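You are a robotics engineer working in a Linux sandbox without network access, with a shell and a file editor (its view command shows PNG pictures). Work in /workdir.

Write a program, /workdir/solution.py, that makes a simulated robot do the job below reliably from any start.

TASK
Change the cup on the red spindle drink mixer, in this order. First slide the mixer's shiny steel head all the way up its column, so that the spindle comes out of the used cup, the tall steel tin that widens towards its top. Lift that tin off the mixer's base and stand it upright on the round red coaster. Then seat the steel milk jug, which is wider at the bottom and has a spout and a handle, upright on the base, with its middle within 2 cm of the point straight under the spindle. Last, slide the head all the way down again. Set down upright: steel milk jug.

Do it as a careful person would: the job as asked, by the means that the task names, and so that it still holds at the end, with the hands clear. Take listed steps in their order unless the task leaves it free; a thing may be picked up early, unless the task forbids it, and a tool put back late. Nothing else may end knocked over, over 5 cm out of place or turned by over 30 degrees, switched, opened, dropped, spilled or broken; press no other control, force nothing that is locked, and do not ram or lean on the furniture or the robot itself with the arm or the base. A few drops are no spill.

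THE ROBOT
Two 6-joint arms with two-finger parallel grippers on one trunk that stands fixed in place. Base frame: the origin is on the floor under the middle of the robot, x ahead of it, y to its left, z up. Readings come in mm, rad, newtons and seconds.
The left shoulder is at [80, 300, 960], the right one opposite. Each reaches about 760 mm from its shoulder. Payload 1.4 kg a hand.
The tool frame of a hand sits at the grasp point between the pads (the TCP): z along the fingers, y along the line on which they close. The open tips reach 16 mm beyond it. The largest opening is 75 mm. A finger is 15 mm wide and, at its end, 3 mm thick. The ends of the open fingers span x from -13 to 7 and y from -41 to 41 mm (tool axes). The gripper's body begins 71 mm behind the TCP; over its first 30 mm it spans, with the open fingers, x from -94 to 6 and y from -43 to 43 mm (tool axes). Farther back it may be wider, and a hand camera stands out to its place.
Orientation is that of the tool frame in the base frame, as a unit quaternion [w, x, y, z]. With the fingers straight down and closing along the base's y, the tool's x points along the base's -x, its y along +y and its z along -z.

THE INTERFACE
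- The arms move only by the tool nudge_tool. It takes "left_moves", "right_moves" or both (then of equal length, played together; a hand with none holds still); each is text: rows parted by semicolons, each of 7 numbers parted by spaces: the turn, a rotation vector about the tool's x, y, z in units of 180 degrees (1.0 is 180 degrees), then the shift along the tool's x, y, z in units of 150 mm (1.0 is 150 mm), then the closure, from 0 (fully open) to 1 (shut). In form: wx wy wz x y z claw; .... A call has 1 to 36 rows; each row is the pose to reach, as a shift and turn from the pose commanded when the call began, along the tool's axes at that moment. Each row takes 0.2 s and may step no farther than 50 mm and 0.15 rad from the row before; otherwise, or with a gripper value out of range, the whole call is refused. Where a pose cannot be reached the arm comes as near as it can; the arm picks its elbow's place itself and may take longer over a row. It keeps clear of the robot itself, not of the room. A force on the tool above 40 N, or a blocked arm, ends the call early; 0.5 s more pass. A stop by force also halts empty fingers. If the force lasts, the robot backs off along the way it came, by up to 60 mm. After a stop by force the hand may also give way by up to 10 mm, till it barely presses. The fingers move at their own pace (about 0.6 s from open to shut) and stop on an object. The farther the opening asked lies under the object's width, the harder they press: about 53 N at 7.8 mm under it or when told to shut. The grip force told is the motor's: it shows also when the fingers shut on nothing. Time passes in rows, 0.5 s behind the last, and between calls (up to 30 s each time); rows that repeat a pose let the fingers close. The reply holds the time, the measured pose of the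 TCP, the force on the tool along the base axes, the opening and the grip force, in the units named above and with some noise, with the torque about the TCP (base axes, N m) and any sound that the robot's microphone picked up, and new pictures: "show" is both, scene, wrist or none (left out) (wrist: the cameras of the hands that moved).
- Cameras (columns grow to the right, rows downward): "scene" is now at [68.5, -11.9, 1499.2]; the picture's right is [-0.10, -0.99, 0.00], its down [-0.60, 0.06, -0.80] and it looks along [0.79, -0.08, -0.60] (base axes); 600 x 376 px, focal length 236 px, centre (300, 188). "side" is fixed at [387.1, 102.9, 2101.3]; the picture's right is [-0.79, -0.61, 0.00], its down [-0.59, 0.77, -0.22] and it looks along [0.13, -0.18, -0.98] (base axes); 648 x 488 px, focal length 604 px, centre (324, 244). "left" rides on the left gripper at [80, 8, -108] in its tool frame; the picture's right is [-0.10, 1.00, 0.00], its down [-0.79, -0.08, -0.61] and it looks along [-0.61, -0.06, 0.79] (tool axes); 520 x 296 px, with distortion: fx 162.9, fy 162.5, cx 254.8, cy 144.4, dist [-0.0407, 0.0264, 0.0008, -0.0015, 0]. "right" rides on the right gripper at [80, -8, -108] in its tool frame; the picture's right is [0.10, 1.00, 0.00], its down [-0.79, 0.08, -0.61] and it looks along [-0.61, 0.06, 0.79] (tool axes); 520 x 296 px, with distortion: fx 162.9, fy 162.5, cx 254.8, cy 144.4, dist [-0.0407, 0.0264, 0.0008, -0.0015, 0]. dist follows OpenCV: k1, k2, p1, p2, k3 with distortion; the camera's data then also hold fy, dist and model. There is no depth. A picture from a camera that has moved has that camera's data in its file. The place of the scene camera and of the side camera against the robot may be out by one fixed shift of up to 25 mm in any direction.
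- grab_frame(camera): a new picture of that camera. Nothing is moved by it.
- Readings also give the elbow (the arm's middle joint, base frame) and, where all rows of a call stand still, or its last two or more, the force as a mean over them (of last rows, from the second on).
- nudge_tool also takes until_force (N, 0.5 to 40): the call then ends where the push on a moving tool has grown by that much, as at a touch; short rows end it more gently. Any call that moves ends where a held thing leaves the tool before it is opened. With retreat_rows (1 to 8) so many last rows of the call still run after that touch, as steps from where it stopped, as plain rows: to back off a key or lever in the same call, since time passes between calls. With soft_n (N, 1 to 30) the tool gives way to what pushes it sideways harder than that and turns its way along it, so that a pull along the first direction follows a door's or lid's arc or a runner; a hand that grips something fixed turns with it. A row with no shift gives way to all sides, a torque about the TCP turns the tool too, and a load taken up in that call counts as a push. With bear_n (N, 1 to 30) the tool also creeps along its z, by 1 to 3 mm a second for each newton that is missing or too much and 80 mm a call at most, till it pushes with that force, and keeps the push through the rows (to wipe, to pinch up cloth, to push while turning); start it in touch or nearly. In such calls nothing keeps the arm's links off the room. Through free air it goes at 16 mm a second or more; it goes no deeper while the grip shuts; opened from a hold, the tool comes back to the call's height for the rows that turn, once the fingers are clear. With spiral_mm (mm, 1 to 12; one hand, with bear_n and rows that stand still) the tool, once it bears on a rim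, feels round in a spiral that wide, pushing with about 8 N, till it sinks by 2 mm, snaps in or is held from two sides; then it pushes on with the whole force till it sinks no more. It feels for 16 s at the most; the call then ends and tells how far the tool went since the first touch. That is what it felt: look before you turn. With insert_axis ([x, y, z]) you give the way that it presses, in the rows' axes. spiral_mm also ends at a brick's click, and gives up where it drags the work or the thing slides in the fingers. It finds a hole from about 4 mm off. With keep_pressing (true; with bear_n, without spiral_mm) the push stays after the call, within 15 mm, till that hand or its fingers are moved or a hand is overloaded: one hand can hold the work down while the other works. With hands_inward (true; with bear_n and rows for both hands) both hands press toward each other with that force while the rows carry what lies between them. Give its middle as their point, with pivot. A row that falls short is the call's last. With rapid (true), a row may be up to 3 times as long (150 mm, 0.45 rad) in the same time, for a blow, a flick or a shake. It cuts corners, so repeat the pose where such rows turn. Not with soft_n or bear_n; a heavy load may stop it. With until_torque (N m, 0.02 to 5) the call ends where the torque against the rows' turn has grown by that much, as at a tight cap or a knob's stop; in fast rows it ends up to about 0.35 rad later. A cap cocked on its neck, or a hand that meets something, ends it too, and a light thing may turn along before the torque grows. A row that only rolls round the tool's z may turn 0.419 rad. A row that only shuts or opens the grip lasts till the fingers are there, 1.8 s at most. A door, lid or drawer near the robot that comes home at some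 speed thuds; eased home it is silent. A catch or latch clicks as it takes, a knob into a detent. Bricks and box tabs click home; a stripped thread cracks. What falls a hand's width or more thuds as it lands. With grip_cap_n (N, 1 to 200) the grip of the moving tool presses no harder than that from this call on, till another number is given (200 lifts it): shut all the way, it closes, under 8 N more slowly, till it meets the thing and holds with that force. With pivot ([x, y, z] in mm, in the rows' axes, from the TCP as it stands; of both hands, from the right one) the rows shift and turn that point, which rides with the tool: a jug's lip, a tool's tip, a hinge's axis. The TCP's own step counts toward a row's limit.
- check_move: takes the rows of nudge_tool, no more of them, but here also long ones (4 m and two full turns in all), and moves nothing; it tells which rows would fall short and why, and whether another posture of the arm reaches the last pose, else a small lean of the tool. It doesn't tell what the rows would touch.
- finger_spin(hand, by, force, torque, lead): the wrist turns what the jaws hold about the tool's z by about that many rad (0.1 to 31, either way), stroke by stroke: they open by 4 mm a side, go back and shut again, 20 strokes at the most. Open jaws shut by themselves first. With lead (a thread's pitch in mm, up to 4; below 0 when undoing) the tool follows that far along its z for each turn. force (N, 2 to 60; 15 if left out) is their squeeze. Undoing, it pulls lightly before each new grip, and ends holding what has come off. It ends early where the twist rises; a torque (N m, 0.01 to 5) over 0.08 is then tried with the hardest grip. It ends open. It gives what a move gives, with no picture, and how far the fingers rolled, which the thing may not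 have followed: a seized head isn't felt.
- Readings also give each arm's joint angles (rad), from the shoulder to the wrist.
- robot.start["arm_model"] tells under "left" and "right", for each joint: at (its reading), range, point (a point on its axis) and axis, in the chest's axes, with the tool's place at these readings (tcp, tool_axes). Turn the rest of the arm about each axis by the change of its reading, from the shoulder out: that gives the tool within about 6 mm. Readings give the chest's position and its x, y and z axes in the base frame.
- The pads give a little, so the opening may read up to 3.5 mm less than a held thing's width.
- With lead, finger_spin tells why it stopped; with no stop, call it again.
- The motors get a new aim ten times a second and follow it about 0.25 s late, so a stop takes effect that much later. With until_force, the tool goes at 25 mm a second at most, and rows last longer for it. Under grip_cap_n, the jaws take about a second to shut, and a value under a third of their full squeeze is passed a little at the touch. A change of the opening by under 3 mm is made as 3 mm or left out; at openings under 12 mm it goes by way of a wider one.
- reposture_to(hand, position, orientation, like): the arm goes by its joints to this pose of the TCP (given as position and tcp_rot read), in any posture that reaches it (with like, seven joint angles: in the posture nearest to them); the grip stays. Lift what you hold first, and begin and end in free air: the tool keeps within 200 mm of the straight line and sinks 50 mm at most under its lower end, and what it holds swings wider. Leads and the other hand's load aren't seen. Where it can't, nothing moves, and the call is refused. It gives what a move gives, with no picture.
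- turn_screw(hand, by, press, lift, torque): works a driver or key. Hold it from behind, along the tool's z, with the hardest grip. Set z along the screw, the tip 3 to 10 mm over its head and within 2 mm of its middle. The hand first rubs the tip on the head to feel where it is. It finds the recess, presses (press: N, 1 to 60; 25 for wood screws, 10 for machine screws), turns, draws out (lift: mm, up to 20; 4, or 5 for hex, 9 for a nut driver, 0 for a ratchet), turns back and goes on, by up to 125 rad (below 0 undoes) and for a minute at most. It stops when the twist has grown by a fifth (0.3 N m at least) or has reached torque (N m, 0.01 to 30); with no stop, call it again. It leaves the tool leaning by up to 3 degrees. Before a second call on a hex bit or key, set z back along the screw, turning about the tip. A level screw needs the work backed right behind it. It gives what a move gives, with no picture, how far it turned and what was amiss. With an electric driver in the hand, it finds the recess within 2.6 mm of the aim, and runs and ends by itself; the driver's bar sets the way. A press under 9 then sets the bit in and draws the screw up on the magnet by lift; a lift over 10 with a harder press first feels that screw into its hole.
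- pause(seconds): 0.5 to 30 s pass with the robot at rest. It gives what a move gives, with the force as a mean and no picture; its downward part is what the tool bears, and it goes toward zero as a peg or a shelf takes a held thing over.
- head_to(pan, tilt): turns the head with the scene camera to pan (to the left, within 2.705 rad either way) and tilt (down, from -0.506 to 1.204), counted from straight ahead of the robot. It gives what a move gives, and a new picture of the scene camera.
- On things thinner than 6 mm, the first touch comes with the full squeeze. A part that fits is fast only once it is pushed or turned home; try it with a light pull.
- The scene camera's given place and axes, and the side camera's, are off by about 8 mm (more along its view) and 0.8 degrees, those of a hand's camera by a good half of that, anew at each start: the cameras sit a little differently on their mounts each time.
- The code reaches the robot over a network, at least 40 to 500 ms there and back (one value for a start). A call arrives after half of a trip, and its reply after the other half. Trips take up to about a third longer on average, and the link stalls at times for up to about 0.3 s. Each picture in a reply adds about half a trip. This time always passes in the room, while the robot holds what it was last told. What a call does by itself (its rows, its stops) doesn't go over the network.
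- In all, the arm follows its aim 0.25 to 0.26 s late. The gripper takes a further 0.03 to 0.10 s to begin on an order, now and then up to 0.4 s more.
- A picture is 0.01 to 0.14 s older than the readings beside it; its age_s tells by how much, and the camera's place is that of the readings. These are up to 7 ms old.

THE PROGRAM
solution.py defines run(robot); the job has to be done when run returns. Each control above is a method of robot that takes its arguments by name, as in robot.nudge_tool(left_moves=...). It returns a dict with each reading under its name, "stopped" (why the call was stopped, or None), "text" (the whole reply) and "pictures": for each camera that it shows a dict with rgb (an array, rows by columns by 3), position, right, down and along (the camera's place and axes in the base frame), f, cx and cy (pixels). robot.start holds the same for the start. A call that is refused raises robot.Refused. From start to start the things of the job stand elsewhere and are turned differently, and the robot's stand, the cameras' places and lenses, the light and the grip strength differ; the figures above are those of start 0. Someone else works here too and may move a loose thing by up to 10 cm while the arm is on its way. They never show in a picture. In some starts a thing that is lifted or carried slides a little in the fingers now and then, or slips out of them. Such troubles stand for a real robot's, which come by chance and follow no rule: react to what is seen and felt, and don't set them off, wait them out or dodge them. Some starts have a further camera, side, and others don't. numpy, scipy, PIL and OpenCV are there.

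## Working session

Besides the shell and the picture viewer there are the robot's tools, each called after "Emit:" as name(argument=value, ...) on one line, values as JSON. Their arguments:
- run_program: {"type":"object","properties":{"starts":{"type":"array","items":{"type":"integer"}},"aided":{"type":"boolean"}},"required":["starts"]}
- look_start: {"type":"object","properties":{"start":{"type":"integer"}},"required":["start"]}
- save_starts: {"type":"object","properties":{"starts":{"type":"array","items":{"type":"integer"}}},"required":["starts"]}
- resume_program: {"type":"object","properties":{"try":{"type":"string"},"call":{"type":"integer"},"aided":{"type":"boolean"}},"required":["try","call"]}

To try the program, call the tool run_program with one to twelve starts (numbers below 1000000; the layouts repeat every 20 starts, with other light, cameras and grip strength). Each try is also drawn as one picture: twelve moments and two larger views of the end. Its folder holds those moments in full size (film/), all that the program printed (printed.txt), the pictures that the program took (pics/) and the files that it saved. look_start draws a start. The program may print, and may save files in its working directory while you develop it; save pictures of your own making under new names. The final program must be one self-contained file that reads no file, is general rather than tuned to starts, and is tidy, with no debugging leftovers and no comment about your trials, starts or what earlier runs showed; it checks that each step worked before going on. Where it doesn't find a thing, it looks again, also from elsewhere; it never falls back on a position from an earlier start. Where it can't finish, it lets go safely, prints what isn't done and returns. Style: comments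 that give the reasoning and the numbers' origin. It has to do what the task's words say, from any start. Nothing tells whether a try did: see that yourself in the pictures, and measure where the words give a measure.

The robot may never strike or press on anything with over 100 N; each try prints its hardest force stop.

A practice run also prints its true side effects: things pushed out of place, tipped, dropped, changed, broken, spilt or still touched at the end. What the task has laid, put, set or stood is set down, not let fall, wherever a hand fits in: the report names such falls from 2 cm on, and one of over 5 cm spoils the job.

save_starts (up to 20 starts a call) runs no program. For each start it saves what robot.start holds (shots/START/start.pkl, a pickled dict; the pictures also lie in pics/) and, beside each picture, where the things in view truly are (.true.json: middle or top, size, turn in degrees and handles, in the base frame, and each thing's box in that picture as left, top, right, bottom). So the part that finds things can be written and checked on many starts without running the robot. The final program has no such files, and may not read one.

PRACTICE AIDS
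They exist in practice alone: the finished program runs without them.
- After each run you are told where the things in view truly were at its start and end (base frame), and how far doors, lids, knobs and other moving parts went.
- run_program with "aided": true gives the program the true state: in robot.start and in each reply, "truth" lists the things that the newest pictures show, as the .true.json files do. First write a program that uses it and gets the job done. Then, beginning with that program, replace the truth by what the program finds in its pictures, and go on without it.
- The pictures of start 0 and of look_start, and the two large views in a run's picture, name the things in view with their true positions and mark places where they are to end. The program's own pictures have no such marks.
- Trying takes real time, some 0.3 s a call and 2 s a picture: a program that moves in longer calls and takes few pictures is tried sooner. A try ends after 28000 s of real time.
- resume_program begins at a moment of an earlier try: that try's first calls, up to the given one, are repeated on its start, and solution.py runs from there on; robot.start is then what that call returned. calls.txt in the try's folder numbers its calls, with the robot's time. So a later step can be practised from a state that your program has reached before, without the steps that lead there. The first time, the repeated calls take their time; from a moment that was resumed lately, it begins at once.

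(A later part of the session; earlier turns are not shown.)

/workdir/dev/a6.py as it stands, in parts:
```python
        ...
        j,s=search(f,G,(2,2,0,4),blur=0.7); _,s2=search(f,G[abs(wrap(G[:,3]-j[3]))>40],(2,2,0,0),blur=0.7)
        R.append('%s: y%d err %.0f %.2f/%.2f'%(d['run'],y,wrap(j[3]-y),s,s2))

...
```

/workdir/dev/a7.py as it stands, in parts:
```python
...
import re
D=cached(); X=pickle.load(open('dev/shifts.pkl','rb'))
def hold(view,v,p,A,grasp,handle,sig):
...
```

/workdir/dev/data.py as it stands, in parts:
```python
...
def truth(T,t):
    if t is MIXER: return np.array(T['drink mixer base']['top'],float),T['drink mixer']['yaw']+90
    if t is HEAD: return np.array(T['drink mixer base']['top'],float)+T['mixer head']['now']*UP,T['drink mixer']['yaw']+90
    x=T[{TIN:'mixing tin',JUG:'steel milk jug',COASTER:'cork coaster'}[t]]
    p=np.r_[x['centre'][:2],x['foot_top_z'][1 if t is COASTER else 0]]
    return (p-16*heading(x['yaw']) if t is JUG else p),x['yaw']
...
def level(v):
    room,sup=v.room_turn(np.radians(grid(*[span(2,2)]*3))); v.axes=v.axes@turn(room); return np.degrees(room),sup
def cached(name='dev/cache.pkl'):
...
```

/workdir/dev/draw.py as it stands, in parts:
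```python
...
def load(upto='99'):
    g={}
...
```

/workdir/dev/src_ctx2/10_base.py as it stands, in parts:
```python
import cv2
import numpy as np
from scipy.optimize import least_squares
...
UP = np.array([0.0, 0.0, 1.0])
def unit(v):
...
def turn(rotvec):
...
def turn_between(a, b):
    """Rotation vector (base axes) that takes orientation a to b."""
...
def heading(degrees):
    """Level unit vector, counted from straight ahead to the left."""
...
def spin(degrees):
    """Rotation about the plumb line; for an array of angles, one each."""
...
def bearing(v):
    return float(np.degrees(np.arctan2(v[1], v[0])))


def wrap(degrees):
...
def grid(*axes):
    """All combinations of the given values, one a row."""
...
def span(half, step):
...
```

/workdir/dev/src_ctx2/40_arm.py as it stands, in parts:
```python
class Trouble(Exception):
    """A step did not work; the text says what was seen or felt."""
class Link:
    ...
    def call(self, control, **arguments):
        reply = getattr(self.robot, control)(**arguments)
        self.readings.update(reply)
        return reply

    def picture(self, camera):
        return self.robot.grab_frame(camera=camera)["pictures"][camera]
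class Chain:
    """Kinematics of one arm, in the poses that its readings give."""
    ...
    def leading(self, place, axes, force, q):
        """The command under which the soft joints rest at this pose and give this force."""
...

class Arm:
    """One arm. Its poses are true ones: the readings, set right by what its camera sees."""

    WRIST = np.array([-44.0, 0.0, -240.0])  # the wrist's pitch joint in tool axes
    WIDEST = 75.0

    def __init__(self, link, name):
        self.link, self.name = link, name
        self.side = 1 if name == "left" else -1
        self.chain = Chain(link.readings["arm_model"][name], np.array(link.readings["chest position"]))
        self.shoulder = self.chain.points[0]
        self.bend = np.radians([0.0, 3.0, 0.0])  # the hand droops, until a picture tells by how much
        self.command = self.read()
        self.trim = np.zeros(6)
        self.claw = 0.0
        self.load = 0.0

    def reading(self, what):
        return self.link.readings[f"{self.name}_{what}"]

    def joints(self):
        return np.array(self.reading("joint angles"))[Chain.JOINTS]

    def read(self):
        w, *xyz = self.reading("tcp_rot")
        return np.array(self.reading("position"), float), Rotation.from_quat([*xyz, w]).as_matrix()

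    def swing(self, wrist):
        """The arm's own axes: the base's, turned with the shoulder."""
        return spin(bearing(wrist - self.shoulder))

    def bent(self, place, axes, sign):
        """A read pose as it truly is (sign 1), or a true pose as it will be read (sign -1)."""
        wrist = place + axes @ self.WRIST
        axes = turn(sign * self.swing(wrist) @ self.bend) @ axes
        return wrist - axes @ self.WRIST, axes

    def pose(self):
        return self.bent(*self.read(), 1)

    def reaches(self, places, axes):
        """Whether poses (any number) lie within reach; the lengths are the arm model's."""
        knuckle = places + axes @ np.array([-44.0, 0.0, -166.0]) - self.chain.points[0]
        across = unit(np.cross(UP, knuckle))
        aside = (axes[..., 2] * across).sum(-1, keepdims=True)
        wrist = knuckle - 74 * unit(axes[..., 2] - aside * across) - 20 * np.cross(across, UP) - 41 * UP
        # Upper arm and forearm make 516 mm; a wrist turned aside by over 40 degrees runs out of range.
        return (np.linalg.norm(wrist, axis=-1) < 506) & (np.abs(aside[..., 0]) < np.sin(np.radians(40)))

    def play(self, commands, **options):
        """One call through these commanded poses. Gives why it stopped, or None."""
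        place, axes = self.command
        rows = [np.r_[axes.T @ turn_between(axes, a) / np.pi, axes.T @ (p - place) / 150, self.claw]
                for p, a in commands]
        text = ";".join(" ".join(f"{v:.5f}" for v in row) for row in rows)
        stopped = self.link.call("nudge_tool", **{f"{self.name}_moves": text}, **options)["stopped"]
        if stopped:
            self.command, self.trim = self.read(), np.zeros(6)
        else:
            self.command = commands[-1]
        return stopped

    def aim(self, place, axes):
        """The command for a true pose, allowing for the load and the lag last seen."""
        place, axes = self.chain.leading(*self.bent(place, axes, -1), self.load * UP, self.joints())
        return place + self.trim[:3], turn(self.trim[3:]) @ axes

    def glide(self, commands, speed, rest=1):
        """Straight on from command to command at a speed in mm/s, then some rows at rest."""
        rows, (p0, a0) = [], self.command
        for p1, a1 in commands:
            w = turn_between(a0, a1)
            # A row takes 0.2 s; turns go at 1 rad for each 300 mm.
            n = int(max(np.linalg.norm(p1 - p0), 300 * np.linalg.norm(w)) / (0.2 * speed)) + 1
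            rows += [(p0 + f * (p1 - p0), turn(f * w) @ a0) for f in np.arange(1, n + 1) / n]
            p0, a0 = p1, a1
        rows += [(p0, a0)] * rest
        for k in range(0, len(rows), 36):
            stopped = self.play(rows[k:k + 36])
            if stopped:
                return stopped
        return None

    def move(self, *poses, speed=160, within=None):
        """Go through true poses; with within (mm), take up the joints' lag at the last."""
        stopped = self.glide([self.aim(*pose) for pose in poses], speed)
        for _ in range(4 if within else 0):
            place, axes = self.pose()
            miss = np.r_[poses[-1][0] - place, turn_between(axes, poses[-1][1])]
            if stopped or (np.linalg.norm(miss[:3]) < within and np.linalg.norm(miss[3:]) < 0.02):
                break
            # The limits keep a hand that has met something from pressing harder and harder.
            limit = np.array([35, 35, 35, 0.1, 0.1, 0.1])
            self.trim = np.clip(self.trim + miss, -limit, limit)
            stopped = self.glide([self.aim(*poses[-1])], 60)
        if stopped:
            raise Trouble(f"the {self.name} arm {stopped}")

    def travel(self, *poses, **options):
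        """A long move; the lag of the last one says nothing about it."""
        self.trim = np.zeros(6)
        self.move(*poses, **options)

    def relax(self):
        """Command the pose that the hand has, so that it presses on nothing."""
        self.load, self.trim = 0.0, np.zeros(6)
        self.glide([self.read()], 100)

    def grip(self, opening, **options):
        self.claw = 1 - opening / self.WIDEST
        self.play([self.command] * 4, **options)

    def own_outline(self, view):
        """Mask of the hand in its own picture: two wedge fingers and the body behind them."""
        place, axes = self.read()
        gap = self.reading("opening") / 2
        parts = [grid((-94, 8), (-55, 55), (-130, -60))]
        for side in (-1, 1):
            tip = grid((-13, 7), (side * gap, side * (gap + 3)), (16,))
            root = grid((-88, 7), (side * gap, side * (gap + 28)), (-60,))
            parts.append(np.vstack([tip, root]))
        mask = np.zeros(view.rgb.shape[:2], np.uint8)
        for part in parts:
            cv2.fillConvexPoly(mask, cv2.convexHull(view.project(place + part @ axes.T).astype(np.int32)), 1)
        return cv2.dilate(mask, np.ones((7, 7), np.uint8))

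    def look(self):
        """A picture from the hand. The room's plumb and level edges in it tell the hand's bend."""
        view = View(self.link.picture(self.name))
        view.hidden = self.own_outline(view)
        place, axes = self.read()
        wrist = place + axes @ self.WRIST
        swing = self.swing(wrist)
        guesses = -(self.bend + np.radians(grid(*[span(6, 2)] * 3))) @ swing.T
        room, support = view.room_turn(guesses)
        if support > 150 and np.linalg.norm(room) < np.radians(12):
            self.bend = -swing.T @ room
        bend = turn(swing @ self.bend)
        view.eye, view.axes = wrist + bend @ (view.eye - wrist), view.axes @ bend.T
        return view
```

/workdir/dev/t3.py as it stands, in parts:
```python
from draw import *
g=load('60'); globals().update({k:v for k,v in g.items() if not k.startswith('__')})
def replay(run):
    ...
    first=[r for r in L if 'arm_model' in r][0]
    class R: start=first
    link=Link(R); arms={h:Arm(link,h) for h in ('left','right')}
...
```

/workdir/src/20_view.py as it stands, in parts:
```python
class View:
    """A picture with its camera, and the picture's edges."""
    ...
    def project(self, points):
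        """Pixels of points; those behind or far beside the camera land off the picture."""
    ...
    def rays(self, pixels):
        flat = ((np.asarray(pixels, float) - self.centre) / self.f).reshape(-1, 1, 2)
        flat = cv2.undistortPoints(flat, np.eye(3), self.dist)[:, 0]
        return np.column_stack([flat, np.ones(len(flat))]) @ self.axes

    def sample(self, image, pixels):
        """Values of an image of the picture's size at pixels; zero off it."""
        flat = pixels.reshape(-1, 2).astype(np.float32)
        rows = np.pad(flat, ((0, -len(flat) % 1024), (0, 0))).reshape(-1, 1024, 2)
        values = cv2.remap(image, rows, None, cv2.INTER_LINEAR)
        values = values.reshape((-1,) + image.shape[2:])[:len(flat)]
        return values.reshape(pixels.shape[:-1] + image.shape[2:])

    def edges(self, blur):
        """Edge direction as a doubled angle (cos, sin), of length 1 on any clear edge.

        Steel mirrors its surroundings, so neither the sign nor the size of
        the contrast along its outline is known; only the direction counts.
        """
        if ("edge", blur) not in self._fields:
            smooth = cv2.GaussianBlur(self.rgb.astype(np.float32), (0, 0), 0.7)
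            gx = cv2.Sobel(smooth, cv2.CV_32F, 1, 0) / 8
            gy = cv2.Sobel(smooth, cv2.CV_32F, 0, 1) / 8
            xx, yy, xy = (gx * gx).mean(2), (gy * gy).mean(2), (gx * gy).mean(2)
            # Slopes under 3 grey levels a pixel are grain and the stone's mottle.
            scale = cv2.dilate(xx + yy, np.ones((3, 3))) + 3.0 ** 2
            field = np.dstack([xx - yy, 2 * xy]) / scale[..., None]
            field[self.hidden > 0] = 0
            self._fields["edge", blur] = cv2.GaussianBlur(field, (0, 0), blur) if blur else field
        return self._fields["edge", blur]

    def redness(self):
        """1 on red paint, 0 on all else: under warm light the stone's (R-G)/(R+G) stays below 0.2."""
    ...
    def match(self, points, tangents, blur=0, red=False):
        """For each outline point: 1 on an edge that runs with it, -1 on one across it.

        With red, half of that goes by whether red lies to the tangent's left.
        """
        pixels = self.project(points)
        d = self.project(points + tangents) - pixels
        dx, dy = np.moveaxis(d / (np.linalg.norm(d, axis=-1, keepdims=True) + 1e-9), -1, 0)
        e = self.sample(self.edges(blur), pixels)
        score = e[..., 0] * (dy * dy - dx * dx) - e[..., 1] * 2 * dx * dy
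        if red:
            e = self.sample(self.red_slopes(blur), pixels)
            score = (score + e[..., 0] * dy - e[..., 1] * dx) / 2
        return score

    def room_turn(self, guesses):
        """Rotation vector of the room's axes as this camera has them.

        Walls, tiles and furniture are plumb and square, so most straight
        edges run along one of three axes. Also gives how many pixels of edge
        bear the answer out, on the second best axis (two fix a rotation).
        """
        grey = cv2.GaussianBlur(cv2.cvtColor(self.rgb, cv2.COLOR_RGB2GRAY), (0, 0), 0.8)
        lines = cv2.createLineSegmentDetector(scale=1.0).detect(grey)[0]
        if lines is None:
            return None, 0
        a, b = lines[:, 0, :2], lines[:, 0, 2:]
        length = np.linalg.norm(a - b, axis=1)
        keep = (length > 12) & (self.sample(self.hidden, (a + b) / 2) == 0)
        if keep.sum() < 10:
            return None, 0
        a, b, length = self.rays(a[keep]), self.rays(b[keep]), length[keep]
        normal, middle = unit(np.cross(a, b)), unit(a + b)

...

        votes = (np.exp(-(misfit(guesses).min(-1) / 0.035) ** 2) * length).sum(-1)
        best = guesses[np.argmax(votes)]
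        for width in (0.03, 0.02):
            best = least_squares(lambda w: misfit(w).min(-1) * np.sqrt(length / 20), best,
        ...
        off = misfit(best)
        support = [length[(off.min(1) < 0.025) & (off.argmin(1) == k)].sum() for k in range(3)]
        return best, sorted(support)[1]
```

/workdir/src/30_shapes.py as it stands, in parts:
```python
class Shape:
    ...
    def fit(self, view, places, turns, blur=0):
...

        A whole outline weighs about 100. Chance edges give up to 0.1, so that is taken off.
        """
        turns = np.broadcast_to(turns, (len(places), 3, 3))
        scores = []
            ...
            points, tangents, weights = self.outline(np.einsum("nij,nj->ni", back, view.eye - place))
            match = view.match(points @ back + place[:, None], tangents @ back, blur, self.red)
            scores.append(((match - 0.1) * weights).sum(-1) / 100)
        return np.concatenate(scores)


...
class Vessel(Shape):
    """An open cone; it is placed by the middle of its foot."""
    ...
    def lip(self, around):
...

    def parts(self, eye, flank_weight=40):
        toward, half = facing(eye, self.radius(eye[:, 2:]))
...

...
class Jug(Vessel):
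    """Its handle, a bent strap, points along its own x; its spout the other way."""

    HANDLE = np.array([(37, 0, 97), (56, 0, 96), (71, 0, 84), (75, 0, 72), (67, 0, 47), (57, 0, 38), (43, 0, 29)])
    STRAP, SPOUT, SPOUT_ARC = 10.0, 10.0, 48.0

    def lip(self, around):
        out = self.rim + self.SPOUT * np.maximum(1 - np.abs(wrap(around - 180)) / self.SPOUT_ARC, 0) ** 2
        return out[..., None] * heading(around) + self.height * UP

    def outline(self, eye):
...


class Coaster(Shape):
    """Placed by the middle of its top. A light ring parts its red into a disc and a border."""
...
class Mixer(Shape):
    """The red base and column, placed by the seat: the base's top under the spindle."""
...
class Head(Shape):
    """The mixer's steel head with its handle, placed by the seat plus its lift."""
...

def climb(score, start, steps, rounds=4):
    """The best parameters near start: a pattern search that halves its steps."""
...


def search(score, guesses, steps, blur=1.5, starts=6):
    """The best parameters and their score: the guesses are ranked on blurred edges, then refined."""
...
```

```bash
cd /workdir; python3 - <<'E'
s=open('src/40_arm.py').read()
head=s[:s.index('class Arm:')]
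head=head.replace('''        reply = getattr(self.robot, control)(**arguments)
        self.readings.update(reply)''','''        try:
            reply = getattr(self.robot, control)(**arguments)
        except self.robot.Refused as refusal:
            raise Trouble(f"{control} was refused: {refusal}") from None
        self.readings.update(reply)''')
arm='''class Arm:
    """One arm. It takes and gives poses as the bench has them: the readings, set right by its camera.

    The readings are out by up to 6 degrees, taken as a bend at the wrist,
    and by a shift. Both change with the posture, so each look renews them.
    """

    WRIST = np.array([-44.0, 0.0, -240.0])  # the wrist's pitch joint in tool axes
    STRETCH = 516.0  # upper arm and forearm
    WIDEST = 75.0

    def __init__(self, link, name):
        self.link, self.name = link, name
        self.side = 1 if name == "left" else -1
        self.chain = Chain(link.readings["arm_model"][name], np.array(link.readings["chest position"]))
        self.shoulder = self.chain.points[0]
        self.bend, self.shift = np.zeros(3), np.zeros(3)
        self.command = self.read()
        self.trim = np.zeros(6)
        self.claw = 0.0
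        self.load = 0.0

    def reading(self, what):
        return self.link.readings[f"{self.name}_{what}"]

    def joints(self):
        return np.array(self.reading("joint angles"))[Chain.JOINTS]

    def read(self):
        w, *xyz = self.reading("tcp_rot")
        return np.array(self.reading("position"), float), Rotation.from_quat([*xyz, w]).as_matrix()

    def swing(self, wrist):
        """The arm's own axes: the base's, turned with the shoulder."""
        return spin(bearing(wrist - self.shoulder))

    def bent(self, place, axes, sign):
        wrist = place + axes @ self.WRIST
        axes = turn(sign * self.swing(wrist) @ self.bend) @ axes
        return wrist - axes @ self.WRIST, axes

    def pose(self):
        place, axes = self.bent(*self.read(), 1)
        return place - self.shift, axes

    def as_read(self, place, axes):
        return self.bent(place + self.shift, axes, -1)

    def extension(self, place, axes):
        """For poses as read: from the shoulder's joint to the wrist's, and the sine of the wrist's turn aside.

        The lengths are those of the arm model.
        """
        knuckle = place + axes @ np.array([-44.0, 0.0, -166.0]) - self.shoulder
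        across = unit(np.cross(UP, knuckle))
        aside = (axes[..., 2] * across).sum(-1, keepdims=True)
        wrist = knuckle - 74 * unit(axes[..., 2] - aside * across) - 20 * np.cross(across, UP) - 41 * UP
        return wrist, aside[..., 0]

    def reaches(self, place, axes, spare=12):
        """Whether poses (any number) are in reach, with some mm to spare and the wrist 40 degrees aside at most."""
        wrist, aside = self.extension(*self.as_read(place, axes))
        return (np.linalg.norm(wrist, axis=-1) < self.STRETCH - spare) & (np.abs(aside) < np.sin(np.radians(40)))

    def play(self, commands):
        """One call through these commanded poses."""
        place, axes = self.command
        rows = []
        for p, a in commands:
            # A row out of reach would end the call and leave the commanded pose unknown.
            wrist, _ = self.extension(p, a)
            p = p - max(np.linalg.norm(wrist) - self.STRETCH + 3, 0) * unit(wrist)
            rows.append(np.r_[axes.T @ turn_between(axes, a) / np.pi, axes.T @ (p - place) / 150, self.claw])
        text = ";".join(" ".join(f"{v:.5f}" for v in row) for row in rows)
        reply = self.link.call("nudge_tool", **{f"{self.name}_moves": text})
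        self.command = p, a
        if reply["stopped"] or "out of reach" in reply["text"]:
            self.command, self.trim = self.read(), np.zeros(6)
            raise Trouble(f"the {self.name} arm {reply['stopped'] or 'fell short of a pose'}")

    def aim(self, place, axes):
        """The command for a pose, allowing for the load and the lag last seen."""
        place, axes = self.chain.leading(*self.as_read(place, axes), self.load * UP, self.joints())
        return place + self.trim[:3], turn(self.trim[3:]) @ axes

    def glide(self, commands, speed):
        """Straight on from command to command at a speed in mm/s, then a row at rest."""
        rows, (p0, a0) = [], self.command
        for p1, a1 in commands:
            w = turn_between(a0, a1)
            # A row takes 0.2 s; turns go at 1 rad for each 300 mm.
            n = int(max(np.linalg.norm(p1 - p0), 300 * np.linalg.norm(w)) / (0.2 * speed)) + 1
            rows += [(p0 + f * (p1 - p0), turn(f * w) @ a0) for f in np.arange(1, n + 1) / n]
            p0, a0 = p1, a1
        rows.append((p0, a0))
        for k in range(0, len(rows), 36):
            self.play(rows[k:k + 36])

    def move(self, *poses, speed=160, within=None):
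        """Go through poses; with within (mm), take up the joints' lag at the last."""
        self.glide([self.aim(*pose) for pose in poses], speed)
        if within is None:
            return
        for tries_left in range(4, -1, -1):
            place, axes = self.pose()
            miss = np.r_[poses[-1][0] - place, turn_between(axes, poses[-1][1])]
            off = np.linalg.norm(miss[:3])
            # Friction leaves the hand up to 25 mm off; what a few trims don't mend is an obstacle.
            if off > within + (8, 12, 16, 24, 32)[tries_left]:
                raise Trouble(f"the {self.name} hand is held up {off:.0f} mm from its aim")
            if not tries_left or (off < within and np.linalg.norm(miss[3:]) < 0.02):
                return
            limit = np.array([25, 25, 25, 0.1, 0.1, 0.1])
            self.trim = np.clip(self.trim + miss, -limit, limit)
            self.glide([self.aim(*poses[-1])], 60)

    def travel(self, *poses, **options):
        """A long move; the lag of the last one says nothing about it."""
        self.trim = np.zeros(6)
        self.move(*poses, **options)

    def relax(self):
        """Command the pose that the hand has, so that it presses on nothing."""
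        self.load, self.trim = 0.0, np.zeros(6)
        self.glide([self.read()], 100)

    def spread(self, opening):
        """The fingers go to this opening with the next move."""
        self.claw = 1 - opening / self.WIDEST

    def grip(self, opening):
        """Open or shut at rest; gives the opening that results."""
        self.spread(opening)
        self.play([self.command] * 4)
        return self.reading("opening")

    def look(self, holding=None):
        """A picture from the hand. The room's plumb and level edges in it tell the hand's bend.

        Holding gives points round a held thing, in tool axes, whose edges must not count in that.
        """
        view = View(self.link.picture(self.name))
        place, axes = self.read()
        # The hand hides part of its own picture: two wedge fingers and the body behind them.
        gap = self.reading("opening") / 2
        parts = [grid((-94, 8), (-55, 55), (-130, -60))]
        for side in (-1, 1):
            parts.append(np.vstack([grid((-13, 7), (side * gap, side * (gap + 3)), (16,)),
                                    grid((-88, 7), (side * gap, side * (gap + 28)), (-60,))]))
        view = view.without(*[place + part @ axes.T for part in parts])
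        room = view if holding is None else view.without(place + holding @ axes.T)
        wrist = place + axes @ self.WRIST
        swing = self.swing(wrist)
        found = room.room_turn(-(self.bend + np.radians(grid(*[span(6, 2)] * 3))) @ swing.T)
        if found is not None and np.linalg.norm(found) < np.radians(12):
            self.bend = -swing.T @ found
        bend = turn(swing @ self.bend)
        view.eye, view.axes = wrist + bend @ (view.eye - wrist) - self.shift, view.axes @ bend.T
        return view

    def correct(self, view, shift):
        """Things showed this far from where the bench has them: that is the arm's own error."""
        self.shift = self.shift + shift
        view.eye = view.eye - shift
'''
open('src/40_arm.py','w').write(head+arm)
s=open('src/10_base.py').read()
s=s.replace("    return float(np.degrees(np.arctan2(v[1], v[0])))","    return np.degrees(np.arctan2(v[..., 1], v[..., 0]))").replace("import cv2\n","import copy\n\nimport cv2\n")
open('src/10_base.py','w').write(s)
s=open('src/20_view.py').read()
s=s.replace('''    def edges(self, blur):''','''    def without(self, *clouds):
        """This view with the hull of each cloud of points left out."""
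        view = copy.copy(self)
        mask = np.zeros_like(self.hidden)
        for cloud in clouds:
            cv2.fillConvexPoly(mask, cv2.convexHull(self.project(cloud).astype(np.int32)), 1)
        view.hidden, view._fields = self.hidden | cv2.dilate(mask, np.ones((7, 7), np.uint8)), {}
        return view

    def edges(self, blur):''')
s=s.replace('''        edges run along one of three axes. Also gives how many pixels of edge
        bear the answer out, on the second best axis (two fix a rotation).
''','''        edges run along one of three axes. Gives None unless 150 pixels of
        edge bear the answer out on two axes (two fix a rotation).
''').replace("return None, 0","return None").replace("return best, sorted(support)[1]","return best if sorted(support)[1] > 150 else None")
s=s.replace('''        flat = ((np.asarray(pixels, float) - self.centre) / self.f).reshape(-1, 1, 2)
        flat = cv2.undistortPoints(flat, np.eye(3), self.dist)[:, 0]
        return np.column_stack([flat, np.ones(len(flat))]) @ self.axes''','''        slopes = ((np.asarray(pixels, float) - self.centre) / self.f).reshape(-1, 1, 2)
        slopes = cv2.undistortPoints(slopes, np.eye(3), self.dist)[:, 0]
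        return np.column_stack([slopes, np.ones(len(slopes))]) @ self.axes''').replace('''        flat = pixels.reshape(-1, 2).astype(np.float32)
        rows = np.pad(flat, ((0, -len(flat) % 1024), (0, 0))).reshape(-1, 1024, 2)
        values = cv2.remap(image, rows, None, cv2.INTER_LINEAR)
        values = values.reshape((-1,) + image.shape[2:])[:len(flat)]''','''        listed = pixels.reshape(-1, 2).astype(np.float32)
        rows = np.pad(listed, ((0, -len(listed) % 1024), (0, 0))).reshape(-1, 1024, 2)
        values = cv2.remap(image, rows, None, cv2.INTER_LINEAR)
        values = values.reshape((-1,) + image.shape[2:])[:len(listed)]''')
s=s.replace('''            field[self.hidden > 0] = 0
            self._fields["red", blur]''','''            field[cv2.dilate(self.hidden, np.ones((3, 3), np.uint8)) > 0] = 0
            self._fields["red", blur]''') if False else s
open('src/20_view.py','w').write(s)
s=open('src/30_shapes.py').read()
s=s.replace('''        A whole outline weighs about 100. Chance edges give up to 0.1, so that is taken off.
''','''        A whole outline weighs about 100. Chance edges give up to 0.1, so that
        is taken off; what is hidden or off the picture counts for nothing.
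''')
s=s.replace('''            match = view.match(points @ back + place[:, None], tangents @ back, blur, self.red)
            scores.append(((match - 0.1) * weights).sum(-1) / 100)''','''            match, seen = view.match(points @ back + place[:, None], tangents @ back, blur, self.red)
            scores.append(((match - 0.1 * seen) * weights).sum(-1) / 100)''')
s=s.replace('''    def parts(self, eye, flank_weight=40):''','''    def hull(self):
        around = np.arange(0, 360, 20)
        return np.vstack([self.lip(around), self.foot * heading(around)])

    def parts(self, eye, flank_weight=40):''')
open('src/30_shapes.py','w').write(s)
s=open('src/20_view.py').read()
s=s.replace('''        With red, half of that goes by whether red lies to the tangent's left.
''','''        With red, half of that goes by whether red lies to the tangent's left.
        Also tells which of the points are in sight.
''').replace('''            score = (score + e[..., 0] * dy - e[..., 1] * dx) / 2
        return score''','''            score = (score + e[..., 0] * dy - e[..., 1] * dx) / 2
        return score, self.sample(1 - self.hidden, pixels)''')
open('src/20_view.py','w').write(s)
E
cat > src/50_bench.py <<'E'


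COUNTER = 900.0  # the bench's frame has the counter here; each camera is shifted to agree
MIXER, HEAD, COASTER = Mixer("mixer"), Head("mixer's head"), Coaster("coaster")
TIN = Vessel("tin", foot=30, rim=43, height=130, weight=1.3)
JUG = Jug("jug", foot=43.5, rim=34, height=110, weight=2.0)
BASE_HEIGHT = -Mixer.BASE[2][0]


class Relief:
    """How high things stand over the counter, on a grid of 5 mm."""

    ORIGIN, CELL, SIZE = np.array([100.0, -700.0]), 5.0, (200, 280)

    def __init__(self, edge):
        self.edge = edge
        self.top = np.zeros(self.SIZE, np.float32)
        self.points = grid(*map(range, self.SIZE)).reshape(*self.SIZE, 2) * self.CELL + self.ORIGIN
        self._grown = {}

    def near(self, place, radius):
        return flat(self.points - place[:2]) <= radius

    def box(self, place, yaw, xs, ys):
        x, y = np.moveaxis((self.points - place[:2]) @ spin(yaw)[:2, :2], -1, 0)
        return (x >= xs[0]) & (x <= xs[1]) & (y >= ys[0]) & (y <= ys[1])

    def add(self, cells, height):
        self.top = np.maximum(self.top, np.float32(height) * cells)

    def highest(self, places, radius):
        """The greatest height within a radius of each place."""
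        n = int(round(radius / self.CELL))
        if n not in self._grown:
            self._grown[n] = cv2.dilate(self.top, cv2.getStructuringElement(cv2.MORPH_ELLIPSE, (2 * n + 1,) * 2))
        cells = np.clip(np.round((places[:, :2] - self.ORIGIN) / self.CELL), 0, np.subtract(self.SIZE, 1))
        return self._grown[n][tuple(cells.astype(int).T)]

    def on_counter(self, places, margin):
        return places[:, 0] > self.edge + margin


class Bench:
    """Where the things of the job are, and how to find them in a picture."""

    SEARCHED = grid(np.arange(390, 900, 6), span(540, 6), [COUNTER])  # all that the arms can reach
    # A thing in plain view scores 0.3 to 0.5, and the best of the clutter about 0.2.
    CLEAR, FAINT = 0.26, 0.12

    def __init__(self):
        self.place, self.yaw = {}, dict.fromkeys((MIXER, HEAD, COASTER, TIN, JUG), 0.0)
        self.edge = None

    def head_lift(self):
        return self.place[HEAD][2] - self.place[MIXER][2]

    def from_seat(self, places):
        return (places - self.place[MIXER]) @ spin(self.yaw[MIXER])

    def over_base(self, places):
        x, y, _ = np.moveaxis(self.from_seat(places), -1, 0)
        return (x > Mixer.BASE[0][0]) & (x < Mixer.BASE[0][1]) & (np.abs(y) < Mixer.BASE[1][1])

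    def grounded(self, thing, places):
        """The places at the height where the thing would rest there."""
        rise = np.where(self.over_base(places), BASE_HEIGHT, 0.0)
        if thing is COASTER:
            rise = rise + Coaster.THICK
        elif COASTER in self.place:
            rise = rise + Coaster.THICK * (flat(places - self.place[COASTER]) < Coaster.RADIUS)
        return places * (1, 1, 0) + (COUNTER + rise[..., None]) * UP

    def hull(self, vessel):
        return self.place[vessel] + vessel.hull() @ spin(self.yaw[vessel]).T

    def find_mixer(self, view):
        """Place, yaw and score of the mixer; its height is left free, as that shows the camera's own."""
        guesses = grid(np.arange(400, 950, 10), span(600, 10), [COUNTER + BASE_HEIGHT], span(60, 15))
        # Points on the base's corners and the column, which a vessel on the seat hides only in part.
        probes = np.array([(-55, -55, 0), (-55, 55, 0), (20, -65, 0), (20, 65, 0), (80, 0, 150), (80, 0, 200)])
        pixels = view.project(guesses[:, None, :3] + probes @ spin(guesses[:, 3]).swapaxes(1, 2))
        guesses = guesses[view.sample(view.redness(), pixels).mean(1) > 0.45]
        if not len(guesses):
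            return None, 0.0, 0.0
        rough, _ = search(lambda x, blur: MIXER.fit(view, x[:, :3], spin(x[:, 3]), blur), guesses, (4, 4, 0, 2), 2)
        axes = sight_axes(view, rough[:3] + 60 * UP)
        x, score = search(lambda x, blur: MIXER.fit(view, rough[:3] + x[:, :3] @ axes, spin(x[:, 3]), blur),
                          grid(span(64, 8), span(12, 4), span(12, 4), rough[3] + span(4, 4)), (4, 2, 2, 1), 1)
        return rough[:3] + x[:3] @ axes, x[3], score

    def find_edge(self, view):
        """The counter's front: the first long edge across the picture, coming from the mixer."""
        seat = self.place[MIXER]
        xs = seat[0] - np.arange(100, 400, 2)
        lines = grid(xs, seat[1] + np.arange(0, 600, 10), [COUNTER]).reshape(len(xs), -1, 3)
        match, _ = view.match(lines, heading(90.0))
        found = np.flatnonzero(match.mean(1) > 0.4)
        return xs[found[0]] if len(found) else xs[0]

    def find_lift(self, view):
        """How far up the head is, and the score of that."""
        seat, turned = self.place[MIXER], spin(self.yaw[MIXER])
        x, score = search(lambda x, blur: HEAD.fit(view, seat + x, turned, blur),
                          grid([0], span(3, 3), np.arange(-6, Head.TRAVEL + 9, 3)), (0, 1, 2), 1)
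        return x[2], score

    def find(self, view, thing, around=None, radius=0):
        """Place, yaw and score of a loose thing: within a radius of a place, or anywhere."""
        places = self.SEARCHED
        if around is not None:
            step = min(radius / 4, 5)
            places = around + grid(span(radius, step), span(radius, step), [0])
        x, y, _ = self.from_seat(places).T
        places = self.grounded(thing, places[(np.abs(y) > 100) | (x < (-100 if thing is COASTER else 45)) | (x > 160)])
        if thing is COASTER:
            # The vessels mirror red, and one may stand on it.
            view = view.without(*[self.hull(v) for v in (TIN, JUG) if v in self.place])
            red = view.sample(view.redness(), view.project(places[:, None] + 35 * heading(np.arange(0, 360, 30))))
            places = places[red.mean(1) > 0.15]
        if not len(places):
            return None, 0.0, 0.0
        shape = JUG.body if thing is JUG else thing
        place, score = search(lambda x, blur: shape.fit(view, x, np.eye(3), blur), places, (2, 2, 0))
        if thing is not JUG:
            return place, 0.0, score
        x, score = search(lambda x, blur: JUG.fit(view, x[:, :3], spin(x[:, 3]), blur),
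                          np.r_[place, 0] + grid(span(3, 3), span(3, 3), [0], np.arange(-180, 180, 6)), (2, 2, 0, 4), 0.7)
        return x[:3], x[3], score

    def displacement(self, view, things, doubt):
        """How far from their places things show in a picture (one shift for all), and the score there.

        Doubt is the spread to expect, in mm: along the line of sight, across it, and up.
        """
        first = things[0]
        axes = sight_axes(view, self.place[first] + (Head.BAR if first is HEAD else 60 * UP))

        def fit(x, blur):
            return sum(t.fit(view, self.place[t] + x @ axes, spin(self.yaw[t]), blur) for t in things)

        guesses = grid(*[span(2.5 * d, step) for d, step in zip(doubt, (8, 4, 4))])
        x, _ = search(lambda x, blur: fit(x, blur) - 0.01 * ((x / doubt) ** 2).sum(1), guesses, (3, 2, 2))
        return x @ axes, fit(x[None], 0)[0]

    def gate(self):
        """The place before the mixer where a vessel is clear of the spindle and nearly off the base."""
        return self.place[MIXER] - 120 * heading(self.yaw[MIXER]) - BASE_HEIGHT * UP

    def spindle(self):
        """Points up the raised spindle, and its radius at each: the agitator at its end is the widest."""
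        z = Head.TIP + Head.TRAVEL + np.arange(0, 160, 8)
        return self.place[MIXER] + z[:, None] * UP, np.where(z < z[2], 11, 4)

    def relief(self, without):
        relief = Relief(self.edge)
        seat, yaw = self.place[MIXER], self.yaw[MIXER]
        # The back of the counter, from the column on, is where the bar's other things stand; some are
        # glass and hardly show. So all of it counts as a tumbler high, save where the job's things are.
        back = relief.box(seat, yaw, (70, 900), (-900, 900))
        for thing in (COASTER, TIN, JUG):
            back &= ~relief.near(self.place[thing], 70)
        relief.add(back, 90)
        relief.add(relief.box(seat, yaw, *Mixer.BASE[:2]), BASE_HEIGHT)
        relief.add(relief.box(seat, yaw, (-12, Mixer.COLUMN[0][1]), Mixer.COLUMN[1]), 450)
        relief.add(relief.near(self.place[COASTER], Coaster.RADIUS), Coaster.THICK)
        for vessel in (TIN, JUG):
            if vessel is not without:
                cells = relief.near(self.place[vessel], vessel.reach)
                if vessel is JUG:
                    cells |= relief.box(self.place[JUG], self.yaw[JUG], (-45, Jug.HANDLE[:, 0].max()), (-14, 14))
                relief.add(cells, vessel.height + self.place[vessel][2] - COUNTER)
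        return relief
E
python3 - <<'E'
s=open('/workdir/src/30_shapes.py').read()
s=s.replace('''    STRAP, SPOUT, SPOUT_ARC = 10.0, 10.0, 48.0
''','''    STRAP, SPOUT, SPOUT_ARC = 10.0, 10.0, 48.0

    def __init__(self, name, **sizes):
        super().__init__(name, **sizes)
        self.body = Vessel(name, **sizes)  # to search with while its yaw is unknown
''')
s=s.replace('''def climb(''','''def sight_axes(view, point):
    """Axes along the line of sight, across it and up: a picture is least sure along the first."""
    along = unit(point - view.eye)
    across = unit(np.cross(UP, along))
    return np.array([along, across, np.cross(along, across)])


def climb(''')
open('/workdir/src/30_shapes.py','w').write(s)
s=open('/workdir/dev/data.py').read()
s=s.replace("room,sup=v.room_turn(np.radians(grid(*[span(2,2)]*3))); v.axes=v.axes@turn(room); return np.degrees(room),sup","room=v.room_turn(np.radians(grid(*[span(2,2)]*3))); v.axes=v.axes@turn(room); return np.degrees(room),0")
open('/workdir/dev/data.py','w').write(s)
s=open('/workdir/dev/t3.py').read().replace("g=load('60')","g=load('79')").replace("class R: start=first","class R: start=first; Refused=ValueError")
open('/workdir/dev/t3.py','w').write(s)
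E
cat > dev/a5.py <<'E'
from data import *
import time
D=[d for d in cached() if d['cam']=='scene']; X=pickle.load(open('dev/shifts.pkl','rb'))
seen=set(); B={}
for d in D:
    v=d['v']; T=d['T']; key=(d['run'],tuple(T['mixing tin']['centre']),tuple(T['steel milk jug']['centre']),T['mixer head']['now']>60)
    if key in seen or abs(v.axes[2,1])>0.1: continue
    seen.add(key); t0=time.time(); out=[]
    if d['run'] not in B:
        b=B[d['run']]=Bench(); p,y,s=b.find_mixer(v); b.dz=920-p[2]; b.place[MIXER]=p+b.dz*UP; b.yaw[MIXER]=y; b.sh=b.place[MIXER]-truth(T,MIXER)[0]
        v.eye=v.eye+b.dz*UP; b.edge=b.find_edge(v); x=[X[k] for k in X if k[0]==d['run'] and any(e['i']==k[1] for e in D if e['run']==k[0])][0]
        out+=['MIX',p-truth(T,MIXER)[0]-x,'%.1f %.2f edge %.0f'%(y,s,b.edge-p[0])]
    else: b=B[d['run']]; v.eye=v.eye+b.dz*UP
    l,s=b.find_lift(v); out+=['lift %.0f/%.0f %.2f'%(l,T['mixer head']['now'],s)]
    for t in (TIN,JUG,COASTER):
        p,y,s=b.find(v,t); b.place[t]=p; b.yaw[t]=y; q,yy=truth(T,t); S=b.SEARCHED; b.SEARCHED=S[flat(S-p)>45]; s2=b.find(v,t)[2]; b.SEARCHED=S
        out+=['|',(p-q-b.sh)[:2].round().astype(int),'%.2f/%.2f'%(s,s2)]+(['y%.0f'%wrap(y-yy)] if t is JUG else [])
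    print(d['run'],*out); v._fields={}
E
time python3 dev/a5.py
```

```text
20 MIX [-9.1  5.9  5.3] -0.8 0.39 edge -198 lift -6/-0 0.19 | [2 0] 0.39/0.17 | [ 0 -2] 0.39/0.18 y0 | [ 2 -4] 0.36/0.01
20 lift 114/120 0.28 | [0 1] 0.39/0.15 | [-1 -3] 0.39/0.21 y1 | [ 1 -3] 0.37/0.01
20 lift 114/120 0.29 | [1 0] 0.42/0.15 | [-5 -4] 0.41/0.14 y2 | [ 0 -4] 0.36/0.11
21 MIX [-0.2 -1.6 -2.5] 0.0 0.37 edge -200 lift 0/-0 0.19 | [ 4 -1] 0.37/0.15 | [-3 -1] 0.39/0.17 y2 | [1 0] 0.44/0.05
21 lift 122/120 0.31 | [ 4 -1] 0.37/0.15 | [-3  0] 0.41/0.27 y3 | [1 1] 0.44/0.05
21 lift 122/120 0.31 | [6 1] 0.26/0.13 | [-4  0] 0.36/0.16 y12 | [1 1] 0.43/0.11
21 lift 122/120 0.31 | [4 2] 0.27/0.15 | [-3 -1] 0.40/0.17 y3 | [1 1] 0.18/0.10
21 lift 121/120 0.31 | [3 2] 0.27/0.21 | [1 1] 0.41/0.15 y-1 | [-1  1] 0.18/0.03
21 lift 0/-0 0.19 | [4 2] 0.27/0.20 | [ 3 -1] 0.39/0.18 y-1 | [1 0] 0.19/0.03
22 MIX [ 6.6 -2.5 -8.5] -2.0 0.32 edge -202 lift 2/-0 0.22 | [ 8 -4] 0.30/0.22 | [-1  3] 0.45/0.15 y0 | [0 6] 0.44/0.06
22 lift 124/120 0.16 | [ 5 -2] 0.31/0.22 | [-3  4] 0.45/0.13 y-20 | [-1  6] 0.44/0.07
22 lift 126/120 0.16 | [3 7] 0.31/0.22 | [-3  3] 0.43/0.15 y-21 | [-1  5] 0.26/0.08
22 lift 126/120 0.16 | [2 7] 0.29/0.18 | [ 5 -1] 0.30/0.14 y8 | [-1  5] 0.26/0.07
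22 lift 4/-0 0.21 | [3 8] 0.28/0.19 | [3 1] 0.30/0.19 y-3 | [-1  7] 0.26/0.07
23 MIX [ 4.8  4.3 -0.6] 0.5 0.37 edge -202 lift -2/-0 0.22 | [ 3 -1] 0.37/0.18 | [-3  0] 0.38/0.13 y-4 | [-1  0] 0.42/0.06
23 lift 122/120 0.30 | [ 3 -2] 0.36/0.17 | [-2  0] 0.38/0.23 y3 | [0 1] 0.43/0.07
23 lift 122/120 0.30 | [3 0] 0.45/0.18 | [-3  0] 0.39/0.13 y12 | [0 1] 0.43/0.08
23 lift 122/120 0.30 | [3 1] 0.42/0.18 | [-1 -1] 0.38/0.13 y3 | [ 0 -1] 0.21/0.09
23 lift 122/120 0.28 | [3 1] 0.42/0.16 | [ 2 -1] 0.37/0.20 y-1 | [ 0 -1] 0.21/0.08
23 lift -1/-0 0.22 | [3 0] 0.41/0.15 | [ 1 -1] 0.33/0.15 y-1 | [-1 -2] 0.21/0.06
24 MIX [ 9.  -6.8 -9.8] -1.5 0.30 edge -202 lift 6/-0 0.24 | [ 8 -2] 0.30/0.18 | [-4  6] 0.41/0.14 y14 | [0 9] 0.33/0.06
24 lift 126/120 0.23 | [ 8 -4] 0.30/0.18 | [-4  4] 0.38/0.17 y15 | [0 8] 0.33/0.06
25 MIX [ 1.1  2.  -0.2] 0.5 0.33 edge -200 lift -2/-0 0.23 | [ 2 -1] 0.37/0.18 | [-1  0] 0.41/0.16 y-4 | [1 0] 0.41/0.06
25 lift 120/120 0.20 | [ 1 -1] 0.37/0.15 | [0 0] 0.43/0.19 y-5 | [ 0 -1] 0.40/0.06
25 lift 121/120 0.19 | [2 0] 0.46/0.16 | [1 0] 0.42/0.15 y-5 | [1 0] 0.41/0.05
25 lift 120/120 0.19 | [2 0] 0.37/0.16 | [0 0] 0.43/0.14 y-6 | [1 0] 0.22/0.09
25 lift 120/120 0.19 | [2 0] 0.37/0.20 | [1 0] 0.32/0.14 y-1 | [1 0] 0.23/0.10
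25 lift -3/-0 0.24 | [ 2 -1] 0.38/0.20 | [ 1 -1] 0.30/0.13 y-1 | [ 1 -1] 0.23/0.03
26 MIX [ 3.9  1.  -5. ] 0.2 0.35 edge -202 lift -6/-0 0.24 | [ 4 -2] 0.35/0.19 | [-3  0] 0.50/0.17 y-1 | [-2  3] 0.41/0.06
26 lift 126/120 0.27 | [ 6 -3] 0.35/0.14 | [-1  0] 0.50/0.15 y-1 | [0 3] 0.41/0.07
26 lift 126/120 0.27 | [ 4 -2] 0.35/0.12 | [-1  0] 0.50/0.15 y-1 | [1 3] 0.41/0.10
26 lift 124/120 0.26 | [4 5] 0.41/0.13 | [-2  0] 0.52/0.15 y-1 | [0 3] 0.25/0.10
26 lift 126/120 0.27 | [3 5] 0.39/0.13 | [-1  0] 0.51/0.15 y-1 | [0 3] 0.23/0.11
26 lift 124/120 0.28 | [3 6] 0.39/0.20 | [4 0] 0.34/0.13 y-1 | [0 4] 0.23/0.10
26 lift -4/-0 0.23 | [3 5] 0.39/0.19 | [ 4 -1] 0.33/0.17 y-1 | [0 3] 0.23/0.06
28 MIX [-0.9  0.7  3.1] -0.5 0.39 edge -200 lift -4/-0 0.22 | [1 0] 0.39/0.18 | [-1 -1] 0.38/0.18 y1 | [-1 -2] 0.38/0.04
28 lift 120/120 0.14 | [3 0] 0.39/0.16 | [0 0] 0.39/0.16 y0 | [ 1 -1] 0.39/0.03
28 lift 118/120 0.14 | [1 0] 0.38/0.18 | [-6  0] 0.38/0.17 y-8 | [ 0 -2] 0.33/0.09
28 lift 120/120 0.14 | [ 2 -1] 0.38/0.17 | [-4 -1] 0.38/0.17 y-8 | [1 0] 0.13/0.09
28 lift 119/120 0.13 | [ 1 -1] 0.38/0.15 | [2 2] 0.38/0.13 y-2 | [-1 -1] 0.13/0.08
28 lift -4/-0 0.22 | [ 1 -1] 0.38/0.13 | [0 2] 0.36/0.21 y-1 | [-6 -5] 0.13/0.03
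30 MIX [ 4.1 -3.3  0.7] 1.0 0.35 edge -202 lift 0/-0 0.29 | [3 0] 0.35/0.13 | [-1  1] 0.33/0.21 y-7 | [-2  1] 0.37/0.03
30 lift 118/120 0.25 | [3 0] 0.38/0.13 | [-1  1] 0.33/0.25 y-7 | [-2  0] 0.36/0.03
30 lift 119/120 0.26 | [2 1] 0.42/0.13 | [-1  1] 0.33/0.08 y-7 | [-1  0] 0.36/0.06
30 lift 118/120 0.26 | [1 1] 0.42/0.13 | [-2  0] 0.33/0.21 y-7 | [-3  0] 0.17/0.07
30 lift 119/120 0.26 | [2 2] 0.42/0.17 | [3 1] 0.34/0.23 y-2 | [-2  1] 0.17/0.02
30 lift 0/-0 0.29 | [2 2] 0.41/0.14 | [1 0] 0.33/0.21 y-2 | [-2  0] 0.17/0.02
31 MIX [-2.1  0.1 -1.3] 0.2 0.38 edge -202 lift 0/-0 0.22 | [ 2 -1] 0.35/0.18 | [-4 -1] 0.42/0.29 y-2 | [-2 -1] 0.44/0.06
34 MIX [-8.2  3.7  7.7] -0.2 0.35 edge -200 lift -8/-0 0.23 | [-1  1] 0.39/0.12 | [-2 -3] 0.39/0.18 y-4 | [ 0 -6] 0.34/0.03
36 MIX [-6.6  0.9  4.4] 0.2 0.37 edge -198 lift -3/-0 0.22 | [1 0] 0.34/0.18 | [ 0 -2] 0.44/0.18 y1 | [ 1 -3] 0.41/0.06
36 lift 117/120 0.30 | [1 0] 0.35/0.18 | [ 0 -2] 0.45/0.21 y1 | [ 1 -3] 0.42/0.06
36 lift 118/120 0.30 | [ 3 -2] 0.43/0.17 | [ 1 -2] 0.41/0.23 y2 | [ 2 -4] 0.41/0.06
36 lift 118/120 0.30 | [ 4 -2] 0.41/0.18 | [ 1 -2] 0.45/0.19 y1 | [ 1 -3] 0.18/0.06
36 lift 117/120 0.30 | [ 3 -2] 0.41/0.16 | [0 1] 0.39/0.20 y-2 | [ 0 -3] 0.18/0.06
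36 lift -5/-0 0.22 | [ 2 -2] 0.41/0.14 | [-1  2] 0.36/0.21 y-2 | [-1 -4] 0.17/0.06
real	4m6.574s
user	3m27.512s
sys	0m42.389s
```

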